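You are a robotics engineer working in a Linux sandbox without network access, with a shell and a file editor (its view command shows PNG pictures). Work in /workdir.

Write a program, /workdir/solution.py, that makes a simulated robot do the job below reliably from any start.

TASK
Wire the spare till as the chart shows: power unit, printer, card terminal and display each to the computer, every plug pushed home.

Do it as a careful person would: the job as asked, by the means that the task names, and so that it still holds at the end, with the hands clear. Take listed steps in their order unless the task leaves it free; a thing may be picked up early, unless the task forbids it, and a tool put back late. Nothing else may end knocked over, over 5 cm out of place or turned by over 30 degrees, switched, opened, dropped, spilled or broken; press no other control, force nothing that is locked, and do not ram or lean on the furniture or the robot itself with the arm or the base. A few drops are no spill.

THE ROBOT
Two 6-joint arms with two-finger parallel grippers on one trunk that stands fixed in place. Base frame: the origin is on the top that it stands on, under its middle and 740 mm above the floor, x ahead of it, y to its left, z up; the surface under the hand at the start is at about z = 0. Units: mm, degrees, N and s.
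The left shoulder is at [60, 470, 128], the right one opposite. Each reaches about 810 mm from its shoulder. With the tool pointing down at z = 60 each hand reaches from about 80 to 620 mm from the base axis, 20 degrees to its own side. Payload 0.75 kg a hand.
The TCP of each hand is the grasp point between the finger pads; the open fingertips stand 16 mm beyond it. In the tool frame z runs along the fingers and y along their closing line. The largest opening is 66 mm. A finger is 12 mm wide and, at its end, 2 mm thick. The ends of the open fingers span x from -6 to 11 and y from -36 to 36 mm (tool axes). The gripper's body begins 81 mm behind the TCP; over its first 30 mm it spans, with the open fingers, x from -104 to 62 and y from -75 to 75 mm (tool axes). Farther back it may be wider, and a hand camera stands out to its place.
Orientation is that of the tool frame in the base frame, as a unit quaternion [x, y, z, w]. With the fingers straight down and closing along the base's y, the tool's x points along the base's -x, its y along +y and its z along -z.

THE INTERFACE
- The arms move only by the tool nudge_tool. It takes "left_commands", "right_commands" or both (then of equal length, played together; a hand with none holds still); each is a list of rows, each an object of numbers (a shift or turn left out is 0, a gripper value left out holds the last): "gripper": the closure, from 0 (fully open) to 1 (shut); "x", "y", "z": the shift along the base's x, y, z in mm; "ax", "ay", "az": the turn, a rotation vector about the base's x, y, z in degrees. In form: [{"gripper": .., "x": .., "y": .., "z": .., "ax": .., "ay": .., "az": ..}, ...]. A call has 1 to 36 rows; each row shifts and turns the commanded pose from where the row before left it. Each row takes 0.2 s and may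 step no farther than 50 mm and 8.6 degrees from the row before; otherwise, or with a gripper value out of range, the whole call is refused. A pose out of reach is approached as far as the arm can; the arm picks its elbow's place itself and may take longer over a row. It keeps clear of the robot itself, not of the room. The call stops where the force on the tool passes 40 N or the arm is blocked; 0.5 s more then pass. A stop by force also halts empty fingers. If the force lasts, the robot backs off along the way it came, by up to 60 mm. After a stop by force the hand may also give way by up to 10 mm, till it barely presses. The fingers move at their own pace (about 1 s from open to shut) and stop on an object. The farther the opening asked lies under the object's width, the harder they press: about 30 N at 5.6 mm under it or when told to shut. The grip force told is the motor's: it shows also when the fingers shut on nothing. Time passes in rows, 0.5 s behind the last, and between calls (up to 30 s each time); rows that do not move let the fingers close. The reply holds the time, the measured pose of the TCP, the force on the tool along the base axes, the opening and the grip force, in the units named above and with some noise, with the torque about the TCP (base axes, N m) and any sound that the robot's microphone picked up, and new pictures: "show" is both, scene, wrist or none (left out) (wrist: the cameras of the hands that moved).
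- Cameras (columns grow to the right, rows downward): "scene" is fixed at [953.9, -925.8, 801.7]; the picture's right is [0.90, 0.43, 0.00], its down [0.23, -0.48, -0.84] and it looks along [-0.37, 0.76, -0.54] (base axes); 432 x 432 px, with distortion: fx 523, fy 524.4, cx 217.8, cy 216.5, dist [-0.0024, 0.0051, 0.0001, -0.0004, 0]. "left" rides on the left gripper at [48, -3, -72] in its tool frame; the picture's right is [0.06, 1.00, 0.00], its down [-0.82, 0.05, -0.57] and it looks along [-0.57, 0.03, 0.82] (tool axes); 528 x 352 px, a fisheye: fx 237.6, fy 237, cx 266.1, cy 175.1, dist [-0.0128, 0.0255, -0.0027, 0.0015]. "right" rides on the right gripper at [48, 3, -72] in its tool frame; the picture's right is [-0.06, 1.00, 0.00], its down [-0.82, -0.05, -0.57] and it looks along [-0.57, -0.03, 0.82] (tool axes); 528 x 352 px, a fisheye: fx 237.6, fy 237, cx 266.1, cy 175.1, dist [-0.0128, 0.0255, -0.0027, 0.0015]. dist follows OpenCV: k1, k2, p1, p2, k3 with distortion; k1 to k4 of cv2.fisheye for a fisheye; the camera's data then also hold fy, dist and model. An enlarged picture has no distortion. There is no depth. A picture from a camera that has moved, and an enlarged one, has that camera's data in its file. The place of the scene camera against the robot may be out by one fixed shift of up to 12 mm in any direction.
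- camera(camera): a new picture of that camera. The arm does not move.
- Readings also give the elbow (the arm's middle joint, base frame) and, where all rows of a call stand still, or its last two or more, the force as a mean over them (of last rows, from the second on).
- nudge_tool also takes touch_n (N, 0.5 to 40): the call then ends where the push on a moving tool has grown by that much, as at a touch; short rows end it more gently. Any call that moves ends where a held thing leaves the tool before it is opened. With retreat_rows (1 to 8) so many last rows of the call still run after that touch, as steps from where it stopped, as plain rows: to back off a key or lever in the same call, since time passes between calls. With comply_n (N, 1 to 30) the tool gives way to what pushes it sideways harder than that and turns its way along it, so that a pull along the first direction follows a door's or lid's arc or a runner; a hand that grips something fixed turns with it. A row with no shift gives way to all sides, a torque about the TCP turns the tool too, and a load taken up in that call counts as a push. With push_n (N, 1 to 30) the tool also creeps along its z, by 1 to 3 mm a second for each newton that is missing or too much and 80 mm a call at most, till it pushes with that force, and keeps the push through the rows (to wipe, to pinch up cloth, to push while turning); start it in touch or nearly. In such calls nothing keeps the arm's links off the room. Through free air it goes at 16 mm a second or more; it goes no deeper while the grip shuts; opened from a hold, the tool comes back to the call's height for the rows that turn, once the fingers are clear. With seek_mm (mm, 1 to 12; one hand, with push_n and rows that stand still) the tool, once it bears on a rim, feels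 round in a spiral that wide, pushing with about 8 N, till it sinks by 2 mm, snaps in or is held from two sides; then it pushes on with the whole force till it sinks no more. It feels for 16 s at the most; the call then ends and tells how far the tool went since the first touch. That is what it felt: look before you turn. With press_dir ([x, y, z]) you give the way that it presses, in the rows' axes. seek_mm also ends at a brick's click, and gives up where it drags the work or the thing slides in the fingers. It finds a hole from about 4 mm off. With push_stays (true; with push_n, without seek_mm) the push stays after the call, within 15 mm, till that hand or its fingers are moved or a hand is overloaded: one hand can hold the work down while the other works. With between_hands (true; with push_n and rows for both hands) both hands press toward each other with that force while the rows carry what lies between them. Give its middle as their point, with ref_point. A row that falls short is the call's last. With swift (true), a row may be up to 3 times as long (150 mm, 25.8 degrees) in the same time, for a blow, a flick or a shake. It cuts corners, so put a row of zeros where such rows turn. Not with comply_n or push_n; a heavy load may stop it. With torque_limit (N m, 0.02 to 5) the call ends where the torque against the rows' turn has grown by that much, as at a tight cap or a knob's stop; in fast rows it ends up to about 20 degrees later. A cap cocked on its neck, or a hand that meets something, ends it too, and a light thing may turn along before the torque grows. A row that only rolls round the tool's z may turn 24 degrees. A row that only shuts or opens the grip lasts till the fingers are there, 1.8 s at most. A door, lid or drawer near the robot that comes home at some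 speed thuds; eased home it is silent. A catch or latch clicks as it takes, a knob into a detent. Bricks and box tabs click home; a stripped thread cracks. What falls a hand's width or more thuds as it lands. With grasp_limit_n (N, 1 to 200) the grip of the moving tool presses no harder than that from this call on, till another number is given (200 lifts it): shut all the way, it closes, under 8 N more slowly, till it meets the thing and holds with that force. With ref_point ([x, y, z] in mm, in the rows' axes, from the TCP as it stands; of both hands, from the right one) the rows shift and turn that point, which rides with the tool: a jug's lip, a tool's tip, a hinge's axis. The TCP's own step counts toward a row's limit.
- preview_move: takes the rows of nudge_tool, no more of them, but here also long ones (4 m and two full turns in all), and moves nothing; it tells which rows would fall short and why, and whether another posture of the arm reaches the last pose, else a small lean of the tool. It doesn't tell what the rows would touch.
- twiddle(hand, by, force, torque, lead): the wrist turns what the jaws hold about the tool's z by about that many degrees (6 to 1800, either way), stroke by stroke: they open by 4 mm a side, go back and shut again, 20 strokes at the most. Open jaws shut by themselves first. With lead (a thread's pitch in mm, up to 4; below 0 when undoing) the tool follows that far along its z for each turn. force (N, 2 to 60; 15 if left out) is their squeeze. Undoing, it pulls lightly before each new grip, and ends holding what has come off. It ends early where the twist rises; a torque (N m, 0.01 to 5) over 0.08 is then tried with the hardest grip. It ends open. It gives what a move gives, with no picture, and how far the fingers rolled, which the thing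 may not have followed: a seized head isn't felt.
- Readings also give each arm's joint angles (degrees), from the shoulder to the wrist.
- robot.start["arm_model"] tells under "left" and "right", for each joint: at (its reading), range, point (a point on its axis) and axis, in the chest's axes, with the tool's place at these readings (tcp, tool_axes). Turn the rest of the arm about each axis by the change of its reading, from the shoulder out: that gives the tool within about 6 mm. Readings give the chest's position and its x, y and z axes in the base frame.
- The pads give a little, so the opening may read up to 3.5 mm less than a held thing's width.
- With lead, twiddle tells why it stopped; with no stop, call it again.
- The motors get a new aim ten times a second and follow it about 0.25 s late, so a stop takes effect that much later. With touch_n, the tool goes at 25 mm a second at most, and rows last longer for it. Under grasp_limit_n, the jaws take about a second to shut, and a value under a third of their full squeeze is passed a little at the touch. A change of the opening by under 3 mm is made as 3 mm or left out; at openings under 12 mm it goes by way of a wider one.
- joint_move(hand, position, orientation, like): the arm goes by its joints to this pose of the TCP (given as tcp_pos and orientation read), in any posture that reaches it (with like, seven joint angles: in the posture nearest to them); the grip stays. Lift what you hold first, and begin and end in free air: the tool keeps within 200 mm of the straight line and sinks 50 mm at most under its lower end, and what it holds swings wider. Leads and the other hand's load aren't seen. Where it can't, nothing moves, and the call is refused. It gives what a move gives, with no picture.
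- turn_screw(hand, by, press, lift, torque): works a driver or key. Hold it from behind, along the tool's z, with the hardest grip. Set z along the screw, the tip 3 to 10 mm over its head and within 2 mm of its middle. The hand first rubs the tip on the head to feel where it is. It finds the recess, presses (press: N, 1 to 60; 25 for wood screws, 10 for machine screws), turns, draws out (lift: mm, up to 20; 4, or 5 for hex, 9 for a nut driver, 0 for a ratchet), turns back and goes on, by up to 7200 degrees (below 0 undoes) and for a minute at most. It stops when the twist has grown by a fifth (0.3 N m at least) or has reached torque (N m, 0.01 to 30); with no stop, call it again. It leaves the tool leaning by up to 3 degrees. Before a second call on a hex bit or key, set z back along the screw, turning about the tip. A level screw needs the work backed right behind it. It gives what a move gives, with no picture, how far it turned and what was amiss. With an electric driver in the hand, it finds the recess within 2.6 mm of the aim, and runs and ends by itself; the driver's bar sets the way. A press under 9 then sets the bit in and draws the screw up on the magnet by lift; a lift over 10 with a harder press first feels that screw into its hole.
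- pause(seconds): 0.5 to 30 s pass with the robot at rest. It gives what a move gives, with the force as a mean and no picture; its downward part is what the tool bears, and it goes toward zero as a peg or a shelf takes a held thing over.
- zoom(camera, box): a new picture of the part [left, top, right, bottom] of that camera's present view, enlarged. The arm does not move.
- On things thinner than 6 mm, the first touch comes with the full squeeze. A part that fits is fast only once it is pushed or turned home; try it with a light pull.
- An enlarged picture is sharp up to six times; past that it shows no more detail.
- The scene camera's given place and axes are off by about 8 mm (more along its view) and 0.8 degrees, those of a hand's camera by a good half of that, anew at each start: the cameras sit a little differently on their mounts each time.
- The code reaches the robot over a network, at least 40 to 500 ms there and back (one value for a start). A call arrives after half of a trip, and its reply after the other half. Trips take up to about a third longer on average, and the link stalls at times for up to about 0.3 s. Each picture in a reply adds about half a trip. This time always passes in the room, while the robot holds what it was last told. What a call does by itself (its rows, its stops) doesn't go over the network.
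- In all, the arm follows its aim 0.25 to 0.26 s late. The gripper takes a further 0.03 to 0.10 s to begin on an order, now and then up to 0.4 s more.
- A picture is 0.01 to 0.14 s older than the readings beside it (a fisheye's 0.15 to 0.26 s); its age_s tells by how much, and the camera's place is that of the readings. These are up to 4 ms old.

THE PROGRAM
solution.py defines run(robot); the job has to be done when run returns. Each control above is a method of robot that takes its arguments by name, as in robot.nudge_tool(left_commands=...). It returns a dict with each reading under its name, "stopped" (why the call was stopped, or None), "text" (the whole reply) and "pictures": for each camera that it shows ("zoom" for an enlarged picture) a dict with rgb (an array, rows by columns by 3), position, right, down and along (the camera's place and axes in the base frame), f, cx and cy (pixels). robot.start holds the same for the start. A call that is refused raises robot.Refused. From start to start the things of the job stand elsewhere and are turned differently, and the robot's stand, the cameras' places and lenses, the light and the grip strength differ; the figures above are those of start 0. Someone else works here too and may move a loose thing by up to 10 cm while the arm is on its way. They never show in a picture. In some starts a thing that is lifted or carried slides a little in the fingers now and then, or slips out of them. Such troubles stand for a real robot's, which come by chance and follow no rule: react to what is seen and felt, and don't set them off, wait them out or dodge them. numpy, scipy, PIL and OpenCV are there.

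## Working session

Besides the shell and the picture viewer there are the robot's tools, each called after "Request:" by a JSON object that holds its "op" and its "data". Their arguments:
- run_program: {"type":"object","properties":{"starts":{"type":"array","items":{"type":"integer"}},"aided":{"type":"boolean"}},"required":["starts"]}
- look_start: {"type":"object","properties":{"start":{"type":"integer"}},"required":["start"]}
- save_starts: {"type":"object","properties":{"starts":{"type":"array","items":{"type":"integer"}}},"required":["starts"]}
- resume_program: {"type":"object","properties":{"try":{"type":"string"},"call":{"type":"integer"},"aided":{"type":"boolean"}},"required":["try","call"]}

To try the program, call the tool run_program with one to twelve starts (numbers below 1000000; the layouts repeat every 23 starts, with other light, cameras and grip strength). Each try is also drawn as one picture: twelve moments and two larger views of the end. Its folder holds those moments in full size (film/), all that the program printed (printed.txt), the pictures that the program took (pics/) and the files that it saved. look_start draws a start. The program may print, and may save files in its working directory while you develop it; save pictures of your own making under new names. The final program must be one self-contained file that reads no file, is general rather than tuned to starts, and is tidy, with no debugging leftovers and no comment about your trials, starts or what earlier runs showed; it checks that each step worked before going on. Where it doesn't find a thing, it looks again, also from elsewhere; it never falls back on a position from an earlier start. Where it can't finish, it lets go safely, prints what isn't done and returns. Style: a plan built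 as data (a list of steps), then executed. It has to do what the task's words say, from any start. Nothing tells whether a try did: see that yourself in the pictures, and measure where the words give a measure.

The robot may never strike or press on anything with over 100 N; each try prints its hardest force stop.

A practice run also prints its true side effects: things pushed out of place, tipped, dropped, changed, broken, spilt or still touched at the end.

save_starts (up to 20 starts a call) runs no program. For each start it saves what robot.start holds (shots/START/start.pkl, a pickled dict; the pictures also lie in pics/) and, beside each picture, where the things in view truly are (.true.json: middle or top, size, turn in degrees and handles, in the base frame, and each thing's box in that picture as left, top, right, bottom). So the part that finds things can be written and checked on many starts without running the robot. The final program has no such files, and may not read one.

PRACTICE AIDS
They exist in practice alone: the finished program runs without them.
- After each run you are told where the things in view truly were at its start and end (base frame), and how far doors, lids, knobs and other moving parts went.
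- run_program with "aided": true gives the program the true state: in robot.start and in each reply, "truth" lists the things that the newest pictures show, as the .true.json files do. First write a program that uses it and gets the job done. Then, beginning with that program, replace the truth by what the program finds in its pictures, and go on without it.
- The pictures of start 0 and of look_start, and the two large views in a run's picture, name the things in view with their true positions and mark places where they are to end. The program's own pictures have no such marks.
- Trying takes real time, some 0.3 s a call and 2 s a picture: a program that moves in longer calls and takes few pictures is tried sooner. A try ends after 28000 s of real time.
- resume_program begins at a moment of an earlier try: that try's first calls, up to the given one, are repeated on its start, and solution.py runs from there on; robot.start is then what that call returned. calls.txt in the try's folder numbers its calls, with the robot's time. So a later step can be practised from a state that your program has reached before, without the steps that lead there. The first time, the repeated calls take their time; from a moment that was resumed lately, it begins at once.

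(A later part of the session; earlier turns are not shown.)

```bash
cd /workdir/dev; cat src/e_grips.py; cat plan.py
```

```text
# ------------------------------------------------------------------------------------ choosing grips

PAD = shift(3.5, 0, 12)  # the middle of what the fingertips grip, in the tool's frame
REAR = -9.0  # where a plug is gripped to be pushed in, from its middle
HOVER = 42.0
SAG = 2.5  # how far a plug's tip dips as the arm gives under the push
UNREADY = 1.5  # the cost of a plug that has to be moved before it can be plugged in
SPOT_AXES = range(-195, -44, 15), range(-300, 301, 15), range(-110, 111, 10)  # x, y and yaw before a socket

# How the hand stands to a plug. Roll and skew only serve to reach it: the jaws turn the plug as they shut.
Grip = namedtuple("Grip", "along heading lean roll skew")
# How a socket is served: the arm, its wrist's roll, the leans with their costs, and the cost of each spot.
Entry = namedtuple("Entry", "arm roll leans readiness")
Move = namedtuple("Move", "arm socket plug grip spots")  # with no spots, the plug goes into its socket


def jaw_gap(colour, grip):
    return 2 * BODY[colour][1] + 13 + np.abs(grip.skew) / 3


def above_table(tool, gap, room=1.3):
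    """The pose, raised as far as keeps the fingertips off the table."""
    lowest = apply(tool, finger_rings(gap)[:, 0].reshape(-1, 3))[..., 2].min(-1)
    return shift(z=np.maximum(room - lowest, 0)) @ tool


def gripping(colour, plug, grip):
    """The tool's pose to take a plug that lies on the table."""
    tool = plug @ shift(grip.along) @ turn(Z, grip.skew) @ turn(X, grip.roll) @ pointing_down(grip.heading, grip.lean)
    return above_table(tool @ inverse(PAD), 2 * BODY[colour][1] + 10)


def hold_of(colour, grip):
    """The tool's pose in the frame of the plug, once the jaws have shut."""
    return shift(z=-LYING_Z) @ gripping(colour, shift(z=LYING_Z), grip._replace(roll=0, skew=0))


def tip_of(colour):
    return shift(BODY[colour][0] + TIP[colour][0])


def options(*choices):
    return np.array(list(product(*choices)), float).T


def shortfall(room, enough):
    """A cost that grows from 0 at enough room to 1 at none, and steeply beyond."""
    return np.maximum(1 - room / enough, 0) ** 2 + 10 * np.maximum(-room / enough, 0)


def best_entry(bench, arm, socket, hold):
    """How a held plug is best tilted about its tip to go in, what that costs, and the wrist's roll there."""
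    pitch, roll = options(range(-6, 7), range(-20, 21, 5) if socket.colour == "red" else [0])
    tilts = turn(Y, pitch - SAG) @ turn(X, roll)
    outside, home = (bench.socket_pose(socket) @ shift(depth) @ tilts @ inverse(tip_of(socket.colour)) @ hold
                     for depth in (-1, TIP[socket.colour][0]))
    joints = joints_for(arm.side, home)
    room = arm_clearance(bench.obstacles(), arm.side, joints, 2 * BODY[socket.colour][1])
    cost = (shortfall(room, 6) + shortfall(arm.reach_room(outside), 8) + shortfall(arm.joint_room(joints) - 1, 6)
            + (pitch / 3) ** 2 + np.abs(roll) / 50)
    return cost.min(), tilts[cost.argmin()], joints[cost.argmin(), 5]


def sprung(plugs, mates, side):
    """Plugs that lie free, turned as far as their springy cord turns them against the table's friction."""
    chord = (plugs - mates)[..., :2, 3]
    splay = 1.35 * np.degrees(np.arcsin(np.clip((length(chord) - LEAD_WIDTH) / 400, 0, 1)))
    off = wrap(bearing(chord) + side * (splay - 90) - yaw_of(plugs))
    return plugs @ turn(Z, off - np.clip(off, -25, 25))


def nearness(tree, points, reach):
    """From 1 on one of the tree's points to 0 that far from all of them."""
    return np.maximum(1 - tree.query(points[..., :2], distance_upper_bound=np.max(reach))[0] / reach, 0) ** 2


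class Router:
    """Finds the next move that brings a lead's plugs nearer to their sockets. Costs count in extra moves."""

    def __init__(self, bench, colour, chance):
        self.bench, self.colour, self.chance = bench, colour, chance
        self.boxes = bench.obstacles()
        left, right = bench.sockets(colour)
        self.mate, self.side = {left: right, right: left}, {left: 1, right: -1}
        self.entries = {socket: self.find_entry(socket) for socket in (left, right) if socket not in bench.filled}
        self.others = bench.clutter(colour)

    def strain(self, arm, tool):
        """Joint angles for a pose near the table, and the cost of being close to the arm's limits there."""
        joints = joints_for(arm.side, tool)
        reach = arm.reach_room(shift(z=15) @ tool) - 2
        return joints, 0.5 * (shortfall(reach, 14) + shortfall(arm.joint_room(joints) - 1, 6))

    def crowding(self, arm, joints):
        return 0.5 * shortfall(arm_clearance(self.boxes, arm.side, joints, 2 * BODY[self.colour][1] + 18) - 2, 8)

    def find_entry(self, socket):
        choices = []
        for arm, lean in product(self.bench.rig.arms, range(-20, 15, 2)):
            cost, _, roll = best_entry(self.bench, arm, socket, hold_of(self.colour, Grip(REAR, 0, lean, 0, 0)))
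            choices.append((cost + abs(lean) / 100, arm, lean, roll))
        least, arm, best, roll = min(choices, key=lambda choice: choice[0])
        if least > 4:
            raise Trouble("neither hand reaches the socket")
        leans = {lean: cost - least for cost, its, lean, _ in choices if its is arm and cost < least + 0.5}
        x, y, yaw = np.meshgrid(*SPOT_AXES, indexing="ij")
        spots = self.bench.socket_pose(socket) @ flat(x, y, LYING_Z - SOCKET_Z, yaw)
        readiness = np.full(x.shape, UNREADY)
        for lean in {best, min(leans)}:
            joints, cost = self.strain(arm, gripping(self.colour, spots, Grip(REAR, 0, lean, 0, 0)))
            cost += leans[lean]
            better = (cost < readiness) & (np.abs(joints[..., 5] - roll) < 150)
            cost[better] += self.crowding(arm, joints[better])
            readiness[better] = np.minimum(cost, readiness)[better]
        return Entry(arm, roll, leans, gaussian_filter(readiness, (0.7, 0.7, 1.2)))

    def clutter(self, plugs):
        points = apply(plugs, lattice((-26, REAR, 6, 22), [0], [0]))
        return nearness(self.others, points, [22, 36, 26, 20]) @ [0.6, 2.5, 1, 0.5]

    def to_go(self, socket, plugs):
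        """The cost of getting a plug that lies like this into its socket."""
        entry, local = self.entries[socket], inverse(self.bench.socket_pose(socket)) @ plugs.reshape(-1, 4, 4)
        x, y, yaw = place = local[:, 0, 3], local[:, 1, 3], yaw_of(local)
        index = [(value - axis.start) / axis.step for value, axis in zip(place, SPOT_AXES)]
        cost = map_coordinates(entry.readiness, index, order=1, cval=UNREADY) + np.hypot(x + 70, y) / 600 + np.abs(yaw) / 400
        beyond = np.maximum(stretch(entry.arm.side, plugs) - 650, 0)
        return cost.reshape(plugs.shape[:-2]) + beyond / 80 + self.clutter(plugs)

    def afterwards(self, first, plugs):
        """The same for the lead's other plug, once the first is in."""
        second, seated = self.mate[first], self.bench.seated_pose(first)
        local = apply(inverse(seated), plugs[..., :3, 3])
        hemmed_in = np.clip((55 - self.side[second] * local[..., 1]) / 35, 0, 1.5)
        dragged = np.maximum(length(local) - 260, 0) / 100
        return self.to_go(second, sprung(plugs, seated, self.side[second])) + hemmed_in + dragged

    def outlook(self, plugs):
        """The cost of finishing the lead, with its loose plugs given by their sockets."""
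        if len(plugs) == 1:
            (socket, plug), = plugs.items()
            return self.afterwards(self.mate[socket], plug)
        return np.minimum(*(self.to_go(a, plugs[a]) + self.afterwards(a, plugs[b]) for a, b in permutations(plugs)))

    def lay_costs(self, lays):
        return self.outlook({socket: lays @ shift(0, side * LEAD_WIDTH / 2, LYING_Z) for socket, side in self.side.items()})

    def loose_plugs(self):
        """The loose plugs by their sockets, such that the lead does not cross itself."""
        def crossing(plugs):
            return sum(side * apply(inverse(a), b[:3, 3])[1] for side, a, b in zip((1, -1), plugs, plugs[::-1]))

        return dict(zip(self.entries, min(permutations(self.bench.plugs), key=crossing)))

    def spots(self, socket):
        """Places to put a socket's plug down, with their costs."""
        plugs, mate, side = self.loose_plugs(), self.mate[socket], self.side[socket]
        x, y, yaw = options((62, 78, 95, 115, 140), range(-400, 401, 16), range(60, 301, 12))
        spots = self.bench.row @ flat(x, y, LYING_Z, yaw)
        spots = spots[clearance(self.boxes, apply(spots, [[-30, 0, 0], [0, 0, 0], [28, 0, 0]])) > 25]
        if mate in plugs:
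            cost = self.outlook({socket: sprung(spots, plugs[mate], side), mate: sprung(plugs[mate], spots, -side)})
            cost += np.maximum(length((spots - plugs[mate])[:, :3, 3]) - 240, 0) / 100
        else:
            cost = self.outlook({socket: spots})
        cord, way = self.bench.cords[self.colour], inverse(plugs[socket]) @ spots
        own = cKDTree(cord[length(cord - plugs[socket][:3, 3]) > 40, :2])
        cost += 0.4 * nearness(own, spots[:, :3, 3], 30) + length(way[:, :3, 3]) / 1000 + np.abs(yaw_of(way)) / 800
        return spots, cost + self.chance(len(spots))

    def set_down(self, arm, hold, wrist_roll, spots, spot_costs):
        """The best pose in which to let go of a held plug, with its cost."""
        rolls = np.array([0, -12, 12, -24, 24])
        tools = above_table(spots[:, None] @ turn(X, rolls) @ hold, 2 * BODY[self.colour][1] + 10, 2)
        joints, cost = self.strain(arm, tools)
        cost += spot_costs[:, None] + (rolls / 40) ** 2 + shortfall(170 - np.abs(joints[..., 5] - wrist_roll), 20)
        best = np.argsort(cost, axis=None)[:150]
        cost = cost.ravel()[best] + self.crowding(arm, joints.reshape(-1, 6)[best])
        return cost.min(), tools.reshape(-1, 4, 4)[best[cost.argmin()]]

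    def best_grip(self, arm, plug, along, heading, lean):
        roll, skew = options((0, -5, 5, -10, 10), (0, -9, 9, -18, 18, -27, 27))
        joints, cost = self.strain(arm, gripping(self.colour, plug, Grip(along, heading, lean, roll, skew)))
        cost += self.crowding(arm, joints) + 0.3 * (roll / 10) ** 2 + 0.2 * (skew / 18) ** 2
        i = cost.argmin()
        return cost[i] + self.chance(1)[0], Grip(along, heading, lean, roll[i], skew[i]), joints[i, 5]

    def moves(self, socket, plugs):
        """The ways to take a socket's plug, to plug it in or to put it elsewhere, each with its cost."""
        entry, plug, mate = self.entries[socket], plugs[socket], self.mate[socket]
        rest = self.afterwards(socket, plugs[mate]) if mate in plugs else 0
        for lean, extra in entry.leans.items():
            cost, grip, roll = self.best_grip(entry.arm, plug, REAR, 0, lean)
            if cost < 1.2 and abs(roll - entry.roll) < 190:
                yield cost + extra + rest + 0.6 * (grip.roll / 10) ** 2, Move(entry.arm, socket, plug, grip, None)
        spots = self.spots(socket)
        for arm, heading, lean in product(self.bench.rig.arms, (0, 180), (-37, -25, -12, 0, 12, 25, 37)):
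            cost, grip, roll = self.best_grip(arm, plug, -2, heading, lean)
            if cost < 1:
                onward = self.set_down(arm, hold_of(self.colour, grip), roll, *spots)[0]
                if onward < 12:
                    yield 0.6 + cost + onward + 0.25 * (lean / 37) ** 2, Move(arm, socket, plug, grip, spots)

    def next_move(self):
        plugs = self.loose_plugs()
        moves = [move for socket in plugs for move in self.moves(socket, plugs)]
        return min(moves, key=lambda move: move[0])[1] if moves else None


# ------------------------------------------------------------------------------------- carrying leads

FINGERTIP, PINCH_GAP = shift(3.5, 0, 16), 18.0

# In the frame of a slack lead, which is between its plugs: its points, and the way of its bend as it is laid.
SLACK_LEAD = np.r_[lattice(range(25, -201, -15), (-25, 25), [0]), lattice([-222], (-15, 15), [0])]
LAYING = shift(np.r_[35, 35 - (BEND_BACK + 35) * np.sin(np.radians(range(0, 91, 15)))], 0,
               np.r_[305, 8 + 242 * np.cos(np.radians(range(0, 91, 15)))])
LIFTING = shift([0, 0, 25, 70, 110], 0, [0, HOVER, 140, 230, 305])  # from where the bend lay

# A hold on a cord: where, how its normal is turned from the lead's heading, how the hand stands, and the lift.
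Pinch = namedtuple("Pinch", "cost arm spot off heading lean lift")
Haul = namedtuple("Haul", "cost pinch lay laying final")


def cheapest(hauls):
    return min((haul for haul in hauls if haul.cost < 12), key=lambda haul: haul.cost, default=None)


def pinching(arm, places, heading, lean):
    """The tool that holds a cord at these frames, tilted towards the shoulder as far as its reach demands."""
    upright = places @ pointing_down(heading, lean) @ inverse(FINGERTIP)
    points = places[..., :3, 3]
    pivot = flat(*np.moveaxis(points, -1, 0), bearing(points - shoulder(arm.side)))
    local, tilt = inverse(pivot) @ upright, np.zeros(upright.shape[:-2])
    for _ in range(14):
        tilt += np.clip((14 - arm.reach_room(pivot @ turn(Y, -tilt) @ local)) / 3.7, 0, 8)
    return pivot @ turn(Y, -tilt) @ local


class Hauler:
    """Plans how a whole lead is lifted by its bend and laid down slack, clear of the others."""

    def __init__(self, bench, colour, chance):
        self.bench, self.colour, self.chance = bench, colour, chance
        self.boxes, self.others = bench.obstacles(), bench.clutter(colour)

    def way_costs(self, arm, tools):
        """The cost of following poses, which run along the last of their axes."""
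        joints = joints_for(arm.side, tools)
        jumps = np.abs(np.diff(joints, axis=-2)).max((-1, -2), initial=0)
        cost = 0.5 * (shortfall(arm.reach_room(tools), 8) + shortfall(arm.joint_room(joints) - 1, 8)).max(-1) + 9 * (jumps > 90)
        fair = cost < 2
        cost[fair] += 0.5 * shortfall(arm_clearance(self.boxes, arm.side, joints[fair], PINCH_GAP) - 3, 10).max(-1)
        return cost

    def pinch_costs(self, arm, lifts):
        """For the ways of lifting a cord, the costs and poses of each stand of the hand, and those stands."""
        heading, lean = options((-90, 90), range(-48, 49, 12))
        tools = pinching(arm, lifts[:, None], heading[:, None], lean[:, None])
        roll = np.degrees(np.arcsin(tools[:, :, 0, 2, Y]))
        cluttered = nearness(self.others, apply(lifts[:, 0], lattice((-10, 0, 10), [0], [0])), 16).sum(-1)
        cost = self.way_costs(arm, tools) + (roll / 22) ** 4 + (roll / 40) ** 2 + 0.25 * (lean / 48) ** 2
        return cost + cluttered[:, None], tools, heading, lean

    def pieces(self, points):
        """About each of these points: the cord's middle, its bearing, and a cost if it is not a single line."""
        cord = self.bench.cords[self.colour]
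        pieces = [cord[length(cord - point) < 12] for point in points]
        _, sizes, axes = np.linalg.svd([np.cov(piece.T, bias=True) + np.eye(3) / 9 for piece in pieces])
        return np.array([piece.mean(0) for piece in pieces]), bearing(axes[:, 0]), 3 * (sizes[:, 1] / sizes[:, 0]) ** 2

    def pinches(self, arm, bend):
        """The arm's best holds near the bend, with the camera on either side."""
        cord = self.bench.cords[self.colour]
        near = cord[length(cord - bend[:3, 3]) < 22]
        spots, bearings, extra = self.pieces(near[np.argsort(near @ bend[:3, Y])][::len(near) // 8 + 1])
        offs = (bearings - yaw_of(bend)) % 180 - 90
        lifts = flat(*spots.T[:2], 0, yaw_of(bend))[:, None] @ LIFTING @ turn(Z, offs)[:, None]
        out = np.maximum(75 - self.bench.local(lifts[..., :3, 3])[..., 0], 0) * [0, 0, 0.5, 1, 1]
        lifts[..., :3, 3] += out[..., None] * self.bench.row[:3, X]
        cost, tools, heading, lean = self.pinch_costs(arm, lifts)
        cost = np.where(cost < 1.5, cost, np.inf)
        cost += (extra + length(spots - bend[:3, 3]) / 80 + self.chance(len(spots)))[:, None]
        for way in (-90, 90):
            i, j = np.unravel_index(np.where(heading == way, cost, np.inf).argmin(), cost.shape)
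            if np.isfinite(cost[i, j]):
                yield Pinch(cost[i, j], arm, spots[i], offs[i], heading[j], lean[j], tools[i, j])

    def tugs(self, wanted):
        """Each arm's best way to draw the cord, held near a point, to open table on its own side."""
        bench, cord = self.bench, self.bench.cords[self.colour]
        cord = cord[bench.local(cord)[:, 0] < TABLE_FRONT - 8]
        if len(cord) < 50:
            return
        spots, bearings, extra = self.pieces(cord[::len(cord) // 70 + 1])
        x, y, _ = bench.local(spots).T
        for arm in bench.rig.arms:
            way = np.stack([115 - x, np.clip(0.6 * bench.local(shoulder(arm.side))[1] - y, -70, 70), 0 * x], 1)
            steps = (way @ bench.row[:3, :3].T)[:, None] * [[0], [0], [1], [1]] + lattice([0], [0], (0, HOVER, 60, 8))
            places = shift(*np.moveaxis(steps, -1, 0)) @ flat(*spots.T[:2], 0, bearings + 90)[:, None]
            cost, tools, heading, lean = self.pinch_costs(arm, places)
            cost = np.where(cost < 1.5, cost, np.inf)
            cost += (extra + length(spots - wanted) / 150 + self.chance(len(spots)))[:, None]
            i, j = np.unravel_index(cost.argmin(), cost.shape)
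            pinch = Pinch(cost[i, j], arm, spots[i], 0, heading[j], lean[j], tools[i, j, :2])
            yield Haul(pinch.cost, pinch, None, tools[i, j, 2:], False)

    def lays(self):
        """Places where the lead can lie, with the cost of what it lies on and of hanging over the edge."""
        x, y, yaw = options(range(-220, 201, 15), range(-620, 621, 20), range(0, 360, 15))
        lays = self.bench.row @ flat(x, y, 0, yaw)[(x > 0) | (np.abs(y) > ROW_HALF)]
        x, y, _ = np.moveaxis(self.bench.local(apply(lays, [[35, 0, 0], [-BEND_BACK, 0, 0]])), -1, 0)
        fits = (x < TABLE_FRONT + np.array([-45, 55])).all(1) & (x > -280).all(1) & (np.abs(y) < TABLE_HALF - 70).all(1)
        lays, overhang = lays[fits], np.maximum(x[fits, 1] - TABLE_FRONT + 15, 0)
        points = apply(lays, SLACK_LEAD)
        free = (clearance(self.boxes, points) > 15) & (clearance(self.boxes, apply(lays, [[35, 0, 20]])) > 42)
        for side in SIDES:
            free &= length((points - shoulder(side))[..., :2]).min(1) > 140
        return lays[free], (overhang / 200 + nearness(self.others, points, 20).mean(1))[free]

    def layings(self, pinch, lays, costs, final):
        """The best ways to lay the lead from this hold."""
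        arm, best = pinch.arm, np.argsort(costs)[:80]
        places = lays[best, None] @ LAYING @ turn(Z, pinch.off)
        tangent = pointing_down(pinch.heading, pinch.lean)[Y, :3]
        for share in (1, 0.3):
            tools = pinching(arm, places, pinch.heading, share * pinch.lean)
            astray = (inverse(places) @ tools)[..., :3, :3] @ tangent
            cost = (pinch.cost + costs[best] + self.way_costs(arm, tools) + 0.5 * astray[:, -1, 2] ** 2
                    + (wrap(bearing(astray) - 90) ** 2).max(1) / 50 ** 2)
            for i in np.argsort(cost)[:6]:
                swing = arm.course(*joints_for(arm.side, np.array([pinch.lift[-1], tools[i, 0]])), 25)
                hanging = apply(tool_at(arm.side, swing), FINGERTIP[None, :3, 3]) - [0, 0, BEND_BACK + 25]
                room = min(arm_clearance(self.boxes, arm.side, swing, 0).min(), clearance(self.boxes, hanging).min() - 15)
                yield Haul(cost[i] + 0.3 * shortfall(room, 20), pinch, lays[best[i]], tools[i], final[best[i]])

    def hauls(self, bend, goal_costs):
        """Ways straight to where the goal costs least, or to where the other hand can take the lead on."""
        lays, costs = self.lays()
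        goals, bends = costs + goal_costs(lays) + self.chance(len(lays)), lays @ shift(-BEND_BACK)
        effort = {arm: sum((np.maximum(stretch(arm.side, T) - 600, 0) / 150) ** 4 + shortfall(stretch(arm.side, T) - 120, 100)
                           for T in (lays @ LAYING[0], bends)) for arm in self.bench.rig.arms}
        for arm, other in permutations(effort):
            pinches = list(self.pinches(arm, bend))
            shared = (effort[arm] < 1) & (stretch(other.side, bends) < 730) & bool(pinches)
            relayed = np.where(shared, costs + 0.6 + (goals + effort[other]).min(), np.inf)
            relayed[shared] += 1.5 * self.pinch_costs(other, bends[shared, None])[0].min(1)
            relayed += np.maximum(stretch(other.side, bends) - 600, 0) / 300 + nearness(self.others, bends[:, :3, 3], 40)
            for pinch in pinches:
                yield from self.layings(pinch, lays, np.minimum(goals, relayed) + effort[arm], goals < relayed)


"""offline: plan a whole job with ideal leads"""
from d import *
import u,time,copy
YC=dict(zip(range(23),[0,-50,-50,-100,-50,-50,-50,-50,-50,-50,-50,-50,-50,-50,0,-100,0,-50,-50,-150,-100,-50,-50]))
xyy=lambda p:'%d,%d/%d'%(*p[:2,3],yaw_of(p)%360)
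class R: pass
def shape(lay):
    a=np.radians(np.arange(-90,91,3)); P=np.r_[lattice(range(-203,15),(-25,25),[2]),np.c_[-203-25*np.cos(a),25*np.sin(a),0*a+2]]
    return 2*np.unique(((apply(lay,P)[:,None]+lattice((-1.5,0,1.5),(-1.5,0,1.5),[0])).reshape(-1,3)/2).round(),axis=0)
def vee(A,B):
    a,b=apply(A,[-50,0,0]),apply(B,[-50,0,0]); n=unit(np.cross(b-a,[0,0,1])); n*=-np.sign(n@(A[:3,0]+B[:3,0])); m=(a+b)/2+n*np.sqrt(max(185**2-length(b-a)**2/4,0))
    return np.concatenate([np.linspace(p,q,80) for p,q in ((A[:3,3],a),(a,m),(m,b),(b,B[:3,3]))])*[1,1,0]
def job(i):
    r=R(); r.start=u.start(i); F=Fitter(r); b=F.bench; T=u.truth(i); o=f'{i}:'
    b.row=flat(375 if i in(6,16) else 425,YC[i],0,0) if i!=9 else flat(175,-50,0,180); b.chart=CHART_ASIDE if i!=9 else flat(430,0,0,180)
    for c,y in zip(COLOURS,(-310,-195,180,300)): b.along[Socket(c,DEVICES[c])]=y
    L={}
    for c in COLOURS:
        P=np.array([[*t['centre'][:2],(t['yaw']+90)%360] for t in T if t['name']==c+' plug']).mean(0); L[c]=flat(P[0],P[1],0,P[2]); b.cords[c]=shape(L[c])
    def find(c,found): b.plugs=[L[c]@shift(0,s*25,6) for s in (1,-1)]; return found()
    def haul(c,h):
        nonlocal o
        if h.lay is None: o+=' TUG'; h=h._replace(lay=shift(*(h.laying[-1]-h.pinch.lift[0])[:2,3])@L[c])
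        o+=f' {h.pinch.arm.side[0].upper()}{h.pinch.cost:.1f}/{h.cost:.1f}>{xyy(h.lay)}'; L[c]=h.lay; b.cords[c]=shape(h.lay)
    F.find_lead=find; F.haul=haul
    try:
        for c in ('green','yellow'): F.clear_away(c)
        for c in (('red','blue') if i in (2,20,19,0) else ('blue','red'))+('green','yellow'):
            o+='\n   '+c[0]; F.lay_out(c); find(c,lambda:1)
            for k in range(5):
                if not b.loose(c): break
                ro=Router(b,c,F.chance); m=ro.next_move()
                if m is None: raise Trouble('no move')
                P=ro.loose_plugs(); mate=ro.mate[m.socket]; s=ro.side[m.socket]; other=P.get(mate,b.seated_pose(mate))
                o+=' '+m.arm.side[0]+'(%d %d %d %d)'%m.grip[1:]
                if m.spots is None: b.filled.add(m.socket); new=b.seated_pose(m.socket); del P[m.socket]; o+=m.socket.device[:4]
                else:
                    h=hold_of(c,m.grip); t=ro.set_down(m.arm,h,joints_for(m.arm.side,gripping(c,m.plug,m.grip))[5],*m.spots)[1]@inverse(h); new=P[m.socket]=sprung(flat(*t[:2,3],6,yaw_of(t)),other,s); o+=xyy(t)
                if mate in P: other=P[mate]=sprung(other,new,-s)
                b.plugs=list(P.values()); b.cords[c]=vee(new,other)
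    except Trouble as t: o+=' TROUBLE '+str(t)
    return o
if __name__=='__main__':
    import multiprocessing as mp; t=time.time()
    for o in mp.Pool(2).imap(job,map(int,sys.argv[1:])): print(o)
    print(time.time()-t)
```

```bash
cd /workdir/dev; cat src/c_rig.py src/d_bench.py
```

```text
# --------------------------------------------------------------------------------------------- arms

FULL_GAP = 66.0
STIFFNESS = np.array([72, 400, 300, 50, 130, 12])  # of the joints, in N m a radian
WAIST_TORQUE = 8.5  # N m
LAG_SPREAD = np.array([.1, .5, .2, .15, .15, .1])
AIM_SCATTER = np.array([.45, .45, .45, .05, .05, .05])  # what a call adds to the aim by chance
FINGER_BOX, WIDE_BOX = [146, 20, 386, 260], [116, 10, 416, 290]


class Arm:
    """An arm's readings, its aim, and what has been learnt of its errors."""

    def __init__(self, side, start):
        self.side = side
        self.offsets = np.zeros(6)  # true less read joint angles
        self.lag = np.array([[-.2, .5, -.3, -.3, -.3, -.2], [.2, 2.1, .7, .3, .3, .2]])  # after rising, after falling
        self.doubt = np.diag(np.r_[LAG_SPREAD, LAG_SPREAD, np.zeros(6)] ** 2)  # covariance of the lags and the aim
        self.read(start)
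        self.set_aim(self.reading, 8)
        self.lens = start["pictures"][side]
        self.gains = white_gains(self.lens["rgb"])
        self.mount = inverse(self.pose) @ camera_pose(self.lens)
        self.rest = np.array([45 * SIDES[side], -12, 95, 0, 95, 0.0])

    def set_aim(self, aim, doubt):
        self.aim = aim
        self.doubt[12:], self.doubt[:, 12:] = 0, 0
        self.doubt[12:, 12:] = np.diag((doubt * AIM_SCATTER) ** 2)

    def read(self, reply):
        told = frame(Rotation.from_quat(reply[self.side + "_orientation"]), reply[self.side + "_tcp_pos"])
        joints = np.delete(reply[self.side + "_joint angles"], 2) * JOINT_SIGNS[self.side]
        J = jacobian(self.side, joints)
        self.reading = joints + np.linalg.solve(J.T @ J + 2 * np.eye(6), J.T @ step_between(tool_at(self.side, joints), told))
        self.gap, self.squeeze = reply[self.side + "_grip_width"], reply[self.side + "_finger_force"]
        self.force = np.array(reply[self.side + "_ft_force"])

    @property
    def joints(self):
        return self.reading + self.offsets

    @property
    def pose(self):
        return tool_at(self.side, self.joints)

    def joint_room(self, joints):
        """Degrees left to the nearest joint limit, or to a wrist that is too straight."""
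        read = joints - self.offsets
        return np.minimum(np.minimum(read - JOINT_LOW, JOINT_HIGH - read).min(-1), joints[..., 4] - 15)

    def reach_room(self, tool):
        return FULL_REACH - length(wrist_of(self.side, tool))

    def course(self, start, end, pace):
        """Joint angles, row by row, that swing the fingers round the shoulder from one posture to another."""
        a, b = tool_at(self.side, [start, end])[:, :3, 3] - shoulder(self.side)
        rows = int(np.ceil(max(length(b - a) / pace, np.abs(end - start).max() / min(7.5, pace), 1)))
        t = np.linspace(0, 1, rows + 1)[1:, None]
        joints = start + t * (end - start)
        a, b = (np.array([length(p[:2]), np.arctan2(p[1], p[0]), p[2]]) for p in (a, b))
        radius, angle, z = (a + t * (b - a)).T
        tools = tool_at(self.side, joints)
        tools[:, :3, 3] = shoulder(self.side) + np.stack([radius * np.cos(angle), radius * np.sin(angle), z], 1)
        return joints + wrap(joints_for(self.side, tools) - joints)

    def aims_for(self, course):
        """Aims that make up for each joint's lag, and the way each joint moves last."""
        here, way, aims = self.reading, np.zeros(6), []
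        for goal in course - self.offsets:
            moving = np.abs(goal - here) > 0.04
            way = np.where(moving, np.sign(goal - here), way)
            here = np.where(moving, goal, here)
            aims.append(goal - (self.lag[0] * (1 + way) + self.lag[1] * (1 - way)) / 2)
        return np.array(aims), way

    def learn(self, way, moved):
        """A Kalman filter for the lags and the aim, fed by the joints that slid to rest."""
        change = np.diag((LAG_SPREAD * min(0.05 + np.abs(moved).max() / 40, 1)) ** 2)
        self.doubt[:12, :12] += np.kron([[1, 0.6], [0.6, 1]], change)
        H = np.c_[np.diag(way > 0), np.diag(way < 0), np.linalg.pinv(jacobian(self.side, self.aim))][way != 0]
        surprise = (self.reading - self.aim)[way != 0] - H[:, :12] @ self.lag.ravel()
        gain = self.doubt @ H.T @ inverse(H @ self.doubt @ H.T + 0.05 ** 2 * np.eye(len(H)))
        self.doubt -= gain @ H @ self.doubt
        self.lag += (gain[:12] @ surprise).reshape(2, 6)
        self.aim = self.aim + np.linalg.pinv(jacobian(self.side, self.aim)) @ gain[12:] @ surprise

    def box_round(self, point, radius):
        """The part of the hand camera's fisheye picture that shows a ball."""
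        local = apply(inverse(self.pose @ self.mount), point)
        off_axis = np.arctan2(length(local[:2]), local[2])
        middle = unit(local[:2]) * off_axis * self.lens["f"] + [self.lens["cx"], self.lens["cy"]]
        half = int(np.clip(self.lens["f"] * np.arctan2(radius, length(local)), 45, 140))
        u, v = np.clip(middle, half, np.array(np.shape(self.lens["rgb"])[1::-1]) - half).astype(int).tolist()
        return [u - half, v - half, u + half, v + half]


class Rig:
    """Moves the arms and takes the pictures."""

    def __init__(self, robot):
        self.robot = robot
        self.arms = [Arm(side, robot.start) for side in SIDES]
        self.scene = robot.start["pictures"]["scene"]
        self.scene_pose, self.scene_gains = camera_pose(self.scene), white_gains(self.scene["rgb"])
        self.sounds = ""

    def call(self, control, **arguments):
        reply = getattr(self.robot, control)(**arguments)
        for arm in self.arms:
            arm.read(reply)
        self.sounds += str(reply.get("heard", ""))
        return reply

    def heard(self, sound):
        return sound in self.sounds

    def fix_aim(self, arm):
        """Rows only shift the aim, and it strays, so it is set outright now and then. Needs free air."""
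        aim = arm.reading - arm.lag.mean(0)
        tool = tool_at(arm.side, aim)
        try:
            reply = self.call("joint_move", hand=arm.side, position=tool[:3, 3].tolist(),
                              orientation=Rotation.from_matrix(tool[:3, :3]).as_quat().tolist(),
                              like=np.insert(aim * JOINT_SIGNS[arm.side], 2, 0).tolist())
        except self.robot.Refused:
            return
        arm.set_aim(*((arm.reading, 8) if reply["stopped"] else (aim, 1)))

    def play(self, aims, still=1):
        """Plays equally many joint aims for each arm as rows. Tells why it stopped, if it did."""
        rows = {arm: [] for arm in aims}
        for goals in zip(*aims.values()):
            goals = np.clip(goals, JOINT_LOW + 0.3, JOINT_HIGH - 0.3)
            steps = np.array([step_between(*tool_at(arm.side, [arm.aim, goal])) for arm, goal in zip(aims, goals)])
            parts = int(max(length(steps[:, :3]).max() / 45, length(steps[:, 3:]).max() / 8.2)) + 1
            for arm, goal in zip(aims, goals):
                tools = tool_at(arm.side, np.linspace(arm.aim, goal, parts + 1))
                rows[arm] += [dict(zip(("x", "y", "z", "ax", "ay", "az"), step_between(A, B).tolist()))
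                              for A, B in zip(tools, tools[1:])]
                arm.aim = goal
        rows = {arm.side + "_commands": its + [{"x": 0}] * still for arm, its in rows.items()}
        for first in range(0, max(map(len, rows.values())), 36):
            stopped = self.call("nudge_tool", **{name: its[first:first + 36] for name, its in rows.items()})["stopped"]
            for arm in aims:
                arm.doubt[12:, 12:] += np.diag(AIM_SCATTER ** 2)
            if stopped:
                for arm in aims:
                    arm.set_aim(arm.reading, 8)
                return stopped
        return None

    def follow(self, courses, still=1):
        """Moves arms along courses of true joint angles through free air, and learns their lag."""
        before = {arm: arm.reading for arm in courses}
        planned = {arm: arm.aims_for(np.asarray(course)) for arm, course in courses.items()}
        stopped = self.play({arm: aims for arm, (aims, _) in planned.items()}, still)
        if stopped:
            raise Trouble(stopped)
        for arm, (_, way) in planned.items():
            moved = arm.reading - before[arm]
            telling = (np.abs(moved) > 0.06) & ((way == 0) | (len(courses[arm]) == 1))
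            arm.learn(np.where(telling, np.sign(moved), way), moved)

    def glide(self, arm, tools, pace=10, still=1):
        """Moves through free air to a pose, or through several."""
        stops = [arm.joints, *joints_for(arm.side, tools).reshape(-1, 6)]
        self.follow({arm: np.concatenate([arm.course(a, b, pace) for a, b in zip(stops, stops[1:])])}, still)

    def settle(self, arm, tool, point, tolerance):
        """Brings a frame on the tool within a tolerance along and about its axes, sparing the sticky shoulder."""
        self.glide(arm, tool, 5)
        goal = tool @ point
        weigh = np.kron(np.eye(2), goal[:3, :3].T) / np.array(tolerance)[:, None]
        for _ in range(4):
            miss = weigh @ step_between(arm.pose @ point, goal)
            if np.abs(miss).max() < 1:
                return
            J = weigh @ jacobian(arm.side, arm.joints, point)
            for reluctance in (1e6, 1.0):
                step = np.linalg.solve(J.T @ J + np.diag([0.1, reluctance, 0.1, 0.1, 0.1, 0.1]), J.T @ miss)
                if np.abs(miss - J @ step).max() < 0.8:
                    break
            self.follow({arm: [arm.joints + step]})

    def press(self, arm, tool, point, force, rows=2):
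        """Aims at a pose, and so far beyond that the soft joints exert a force at a frame on the tool.

        The arm counts as blocked when its waist lags too far, so the other joints take over from there.
        """
        joints = joints_for(arm.side, tool)
        levers = np.degrees(jacobian(arm.side, joints, point)[:3].T) / 1000
        excess = levers[0] @ force - np.clip(levers[0] @ force, -WAIST_TORQUE, WAIST_TORQUE)
        if excess:
            sideways = (tool @ point)[:3, Y]
            force = force - sideways * np.clip(excess / (levers[0] @ sideways), -12, 12)
        aim = arm.aims_for(joints[None])[0][0] + np.degrees(levers @ force / STIFFNESS)
        return self.play({arm: np.linspace(arm.aim, aim, rows + 1)[1:]}, 0)

    def open(self, arms, gap):
        closure = float(np.clip(1 - gap / FULL_GAP, 0, 1))
        self.call("nudge_tool", **{arm.side + "_commands": [{"gripper": closure}] for arm in arms})

    def hand_view(self, arm, box):
        view = View(self.robot.zoom(camera=arm.side, box=box)["pictures"]["zoom"], arm.gains, arm.pose @ arm.mount)
        rings = apply(arm.pose, finger_rings(arm.gap))
        view.hidden = view.cover([np.r_[a, b] for finger in rings for a, b in zip(finger, finger[1:])], 2)
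        return view

    def in_scene(self, points):
        local = apply(inverse(self.scene_pose), points)
        return (np.abs(local[..., :2]) * self.scene["f"] < local[..., 2:] * (len(self.scene["rgb"]) / 2 - 6)).all(-1)

    def scene_view(self, zone):
        """The scene camera's view of a convex zone, put together from enlarged pictures."""
        rows, columns = np.shape(self.scene["rgb"])[:2]
        whole = View({"rgb": np.zeros((4 * rows, 4 * columns, 3)), **{k: 4 * self.scene[k] for k in ("f", "cx", "cy")}},
                     1, self.scene_pose)
        wanted = whole.cover([zone])[::4, ::4]
        whole.hidden[:] = 1
        for i, j in product(range(4), repeat=2):
            box = [j * columns // 4, i * rows // 4, (j + 1) * columns // 4, (i + 1) * rows // 4]
            if wanted[box[1]:box[3], box[0]:box[2]].mean() < 0.01:
                continue
            tile = View(self.robot.zoom(camera="scene", box=box)["pictures"]["zoom"], self.scene_gains, whole.pose)
            ratio = tile.focal / whole.focal
            corners = (np.array([[0, 0], tile.img.shape[1::-1]]) - tile.centre) / ratio + whole.centre
            (left, top), (right, bottom) = np.clip(corners + [[0], [1.5]], 0, [4 * columns, 4 * rows]).astype(int)
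            uv = np.stack(np.meshgrid(range(left, right), range(top, bottom)), -1)
            whole.img[top:bottom, left:right] = cv2.remap(
                tile.img, ((uv - whole.centre) * ratio + tile.centre).astype(np.float32), None, cv2.INTER_LINEAR,
                borderMode=cv2.BORDER_REPLICATE)
            whole.hidden[top:bottom, left:right] = 0
        return whole


# -------------------------------------------------------------------------------------------- bench

HAND_SIGHT = 340.0  # how far off a hand's camera still places things well

Socket = namedtuple("Socket", "colour device")
Sighting = namedtuple("Sighting", "arm reading local mark")  # a mark is a socket, or a ray of the scene camera


class Bench:
    """Where things are. The row's x points out of the devices' faces and its y runs along them."""

    def __init__(self, rig):
        self.rig = rig
        self.row = self.first_row = self.chart = None
        self.along = {Socket(colour, "computer"): (i - 1.5) * SOCKET_PITCH for i, colour in enumerate(COLOURS)}
        self.sightings, self.errors = [], np.zeros(21)
        self.filled = set()
        self.plugs, self.cords, self.laid = [], {}, {}

    def local(self, points):
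        return apply(inverse(self.row), points)

    def sockets(self, colour):
        """A lead's sockets, first that of the plug which lies on the left when both point at the row."""
        sockets = [Socket(colour, "computer"), Socket(colour, DEVICES[colour])]
        if sockets[1] not in self.along:
            raise Trouble(f"the {DEVICES[colour]} has not been found")
        return sorted(sockets, key=self.along.get)

    def loose(self, colour):
        return 2 - sum(socket.colour == colour for socket in self.filled)

    def socket_pose(self, socket):
        return self.row @ flat(0, self.along[socket], SOCKET_Z, 180)

    def seated_pose(self, socket):
        return self.socket_pose(socket) @ shift(-BODY[socket.colour][0])

    def on_table(self, points):
        x, y, _ = np.moveaxis(self.local(points), -1, 0)
        return (x > np.where(np.abs(y) > ROW_HALF, -320, -12)) & (x < TABLE_FRONT + 30) & (np.abs(y) < TABLE_HALF)

    def in_sight(self, points):
        """Whether the scene camera sees these points."""
        lines = points[..., None, :] + np.arange(1, 8)[:, None] / 40 * (self.rig.scene_pose[:3, 3] - points[..., None, :])
        return self.rig.in_scene(points) & (clearance(self.housings(), lines) > 12)

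    def housings(self):
        places = {"computer": 0.0, **{s.device: y for s, y in self.along.items() if s.device != "computer"}}
        boxes = [(y, box) for device, y in places.items() for box in HOUSINGS[device]]
        if len(places) < len(HOUSINGS):
            boxes.append((0.0, (0, 150, 420, 138)))
        return [(self.row @ shift(-(near + far) / 2, y), np.array([(far - near) / 2, half, top]))
                for y, (near, far, half, top) in boxes]

    def obstacles(self):
        boxes = self.housings() + [(shift(), np.array([42, 42, 60])), (shift(), np.array([25, 25, 900]))]
        boxes += [(self.seated_pose(s) @ shift(-5), BODY[s.colour] + [5, 0, 0]) for s in self.filled]
        if self.chart is not None:
            boxes.append((self.chart, np.array([8, CHART_HALF, CHART_TOP])))
        return boxes

    def note(self, arm, view, point, mark):
        reading = None if arm is None else arm.reading
        self.sightings.append(Sighting(arm, reading, apply(inverse(view.pose), point), mark))
        if isinstance(mark, Socket):
            self.along.setdefault(mark, self.local(point)[1])

    def note_labels(self, arm, view):
        """Takes the labels on the row's line for those of the computer or of their colour's device."""
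        for colour in COLOURS:
            if arm is None:
                points, slack = find_labels(view, colour, yaw_of(self.row) + 180, (8, 8, 1, .3, .3, 2)), 20
            else:
                points, slack = find_labels(view, colour, yaw_of(self.row) + 180, (8, 8, 8, 3, 3, 3)), 60
                points = [point for point in points if length(point - view.pose[:3, 3]) < HAND_SIGHT]
            x, y, _ = self.local(np.reshape(points, (-1, 3))).T
            for socket in (Socket(colour, "computer"), Socket(colour, DEVICES[colour])):
                if socket in self.along:
                    misses = np.hypot(x, y - self.along[socket])
                else:
                    misses = np.where((np.abs(y) > 145) & (np.abs(y) < ROW_HALF), np.abs(x), np.inf)
                if misses.min(initial=np.inf) < slack:
                    self.note(arm, view, points[misses.argmin()], socket)
        self.calibrate()
        view.pose = self.rig.scene_pose if arm is None else arm.pose @ arm.mount

    def scene_ray(self, point):
        return unit(apply(inverse(self.rig.scene_pose), point))

    def calibrate(self):
        """Fits the scene camera's error, both arms' joint offsets and the row to all sightings."""
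        if not self.sightings:
            return
        told, arms = camera_pose(self.rig.scene), self.rig.arms
        loose = [socket for socket in self.along if socket.device != "computer"]
        local = np.array([s.local for s in self.sightings])
        sight, distance = unit(local), length(local)

        def unpack(x):
            return (told @ twist(x[:6]), x[6:18].reshape(2, 6), self.first_row @ flat(x[18], x[19], 0, x[20]),
                    {**self.along, **dict(zip(loose, x[21:]))})

        def misses(x):
            scene, offsets, row, along = unpack(x)
            cameras, marks = np.tile(scene, (len(local), 1, 1)), []
            for arm, its in zip(arms, offsets):
                own = [i for i, s in enumerate(self.sightings) if s.arm is arm]
                readings = np.reshape([self.sightings[i].reading for i in own], (-1, 6))
                cameras[own] = tool_at(arm.side, readings + its) @ arm.mount
            for s in self.sightings:
                if isinstance(s.mark, Socket):
                    marks.append(apply(row, [0, along[s.mark], SOCKET_Z + LABEL_UP]))
                else:
                    ray = scene[:3, :3] @ s.mark
                    marks.append(scene[:3, 3] + ray * (LYING_Z - scene[2, 3]) / ray[2])
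            miss = apply(inverse(cameras), np.array(marks)[:, None])[:, 0] - local
            farther = np.sum(miss * sight, 1)
            return np.r_[(miss - farther[:, None] * sight).ravel(), farther / (1.2 + (distance / 110) ** 2)]

        x = np.r_[self.errors, [self.along[socket] for socket in loose]]
        spread = [12, 12, 18, .6, .6, .6] + 2 * [.85, .45, .55, 2.3, 1.1, 2.5] + [40, 40, 5] + len(loose) * [1e4]
        for scale in (8, 3, 1.2):
            x = solve(misses, x, spread, scale, 1)
        self.errors = x[:21]
        self.rig.scene_pose, (arms[0].offsets, arms[1].offsets), self.row, self.along = unpack(x)

    def hide_devices(self, view, grow):
        solids = [apply(T, np.maximum(CORNERS * half, [-1e3, -1e3, 0])) for T, half in self.housings()]
        view.hidden |= view.cover([corners - 8 * self.row[:3, 0] for corners in solids])
        solids = [apply(self.socket_pose(socket), LABEL_OUTLINE[0]) for socket in self.along]
        solids += [apply(self.seated_pose(s) @ shift(-5), CORNERS * (BODY[s.colour] + [5, 0, 0])) for s in self.filled]
        view.hidden |= view.cover(solids, grow)

    def table_view(self):
        return self.rig.scene_view(apply(self.row, lattice((-20, TABLE_FRONT + 25), (-560, 560), (0, 40))))

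    def forget_leads(self):
        self.plugs, self.cords = [], {colour: np.zeros((0, 3)) for colour in COLOURS}

    def cord_points(self, view, colour, within):
        """What a view shows of a lead. One that is plugged in sags from its sockets to the table."""
        uv = np.argwhere(view.coloured(colour))[:, ::-1]
        points = view.at_height(uv, CORD_Z)
        for _ in range(0 if self.loose(colour) else 4):
            points = view.at_height(uv, np.interp(self.local(points)[:, :1], (45, 170), (SOCKET_Z, CORD_Z)))
        return 2 * np.unique((points[within(points)] / 2).round(), axis=0)

    def note_leads(self, view, colour, sight):
        """Adds the cords that a view shows, and the loose plugs of one colour."""
        def within(points):
            return self.on_table(points) & (length(points - view.pose[:3, 3]) < sight)

        self.hide_devices(view, 5)
        for each in COLOURS:
            self.cords[each] = np.r_[self.cords[each], self.cord_points(view, each, within)]
        self.plugs += [plug for plug in find_plugs(view, colour, within)
                       if all(length(plug[:3, 3] - known[:3, 3]) > 22 for known in self.plugs)]
        del self.plugs[self.loose(colour):]

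    def clutter(self, colour):
        """A tree of the points where other leads lie, and of where cords come out of sockets."""
        points = [self.laid.get(each, cord) if len(cord) < 200 else cord for each, cord in self.cords.items() if each != colour]
        points += [apply(self.socket_pose(socket), lattice(range(-90, 0, 5), [0], [0])) for socket in self.filled]
        return cKDTree(np.concatenate(points)[:, :2])

    def trace(self, colour):
        """A tree of a loose lead's points, the run of cord from each to the nearer plug, and which that is."""
        cord = self.cords[colour]
        if len(cord) < 50:
            return None
        thickest = cord[cKDTree(cord).query_ball_point(cord, 9, return_length=True).argmax()]
        ends = [plug[:3, 3] for plug in self.plugs] or [thickest]
        tree = cKDTree(np.r_[ends, 4 * np.unique((cord / 4).round(), axis=0)] * [1, 1, 0])
        run, _, end = dijkstra(tree.sparse_distance_matrix(tree, 26).tocsr(), indices=range(len(ends)),
                               min_only=True, return_predecessors=True)
        return tree, run, end

    def bend(self, colour):
        """The frame at the middle of a loose lead, with its x towards the plugs, if that has been seen."""
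        cord, trace = self.cords[colour], self.trace(colour)
        if trace is None:
            return None
        off = np.abs(trace[1] - HALF_LEAD)
        middle = trace[0].data[off.argmin()]
        distances = length(cord - middle)
        ways = unit(cord - middle)[(distances > 14) & (distances < 28)]
        cut_off = off.min() > 15 and length(ways.sum(0)) >= 0.9 * len(ways)
        return None if off.min() > 70 or cut_off else flat(*middle, bearing(cord[distances < 90].mean(0) - middle))

    def overhangs(self, colour):
        trace = self.trace(colour)
        return trace is not None and self.local(trace[0].data[trace[1] < HALF_LEAD])[:, 0].max() > TABLE_FRONT + 20

    def snag(self, view, colour):
        """How badly a lead would catch on others if lifted: a little under them, a lot if wound round them."""
        trace, snag = self.trace(colour), 0
        for other in set(COLOURS) - {colour} if trace else ():
            tree, run, end = trace
            under, over = (tree.query(find_crossings(view, *pair))[1] for pair in ((colour, other), (other, colour)))
            wound = any(run[o] < run[u] - 8 and (end[o] == end[u] or run[u] > HALF_LEAD - 25) for u in under for o in over)
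            snag += np.sum(run[under] > 35) + 10 * wound
        return snag

    def shows_plug(self, view, socket):
        top = apply(self.seated_pose(socket), lattice(range(-10, 11, 5), (-4, 0, 4), [LYING_Z]))
        return sample(view.coloured(socket.colour), view.project(top), 0).mean() > 0.3
```

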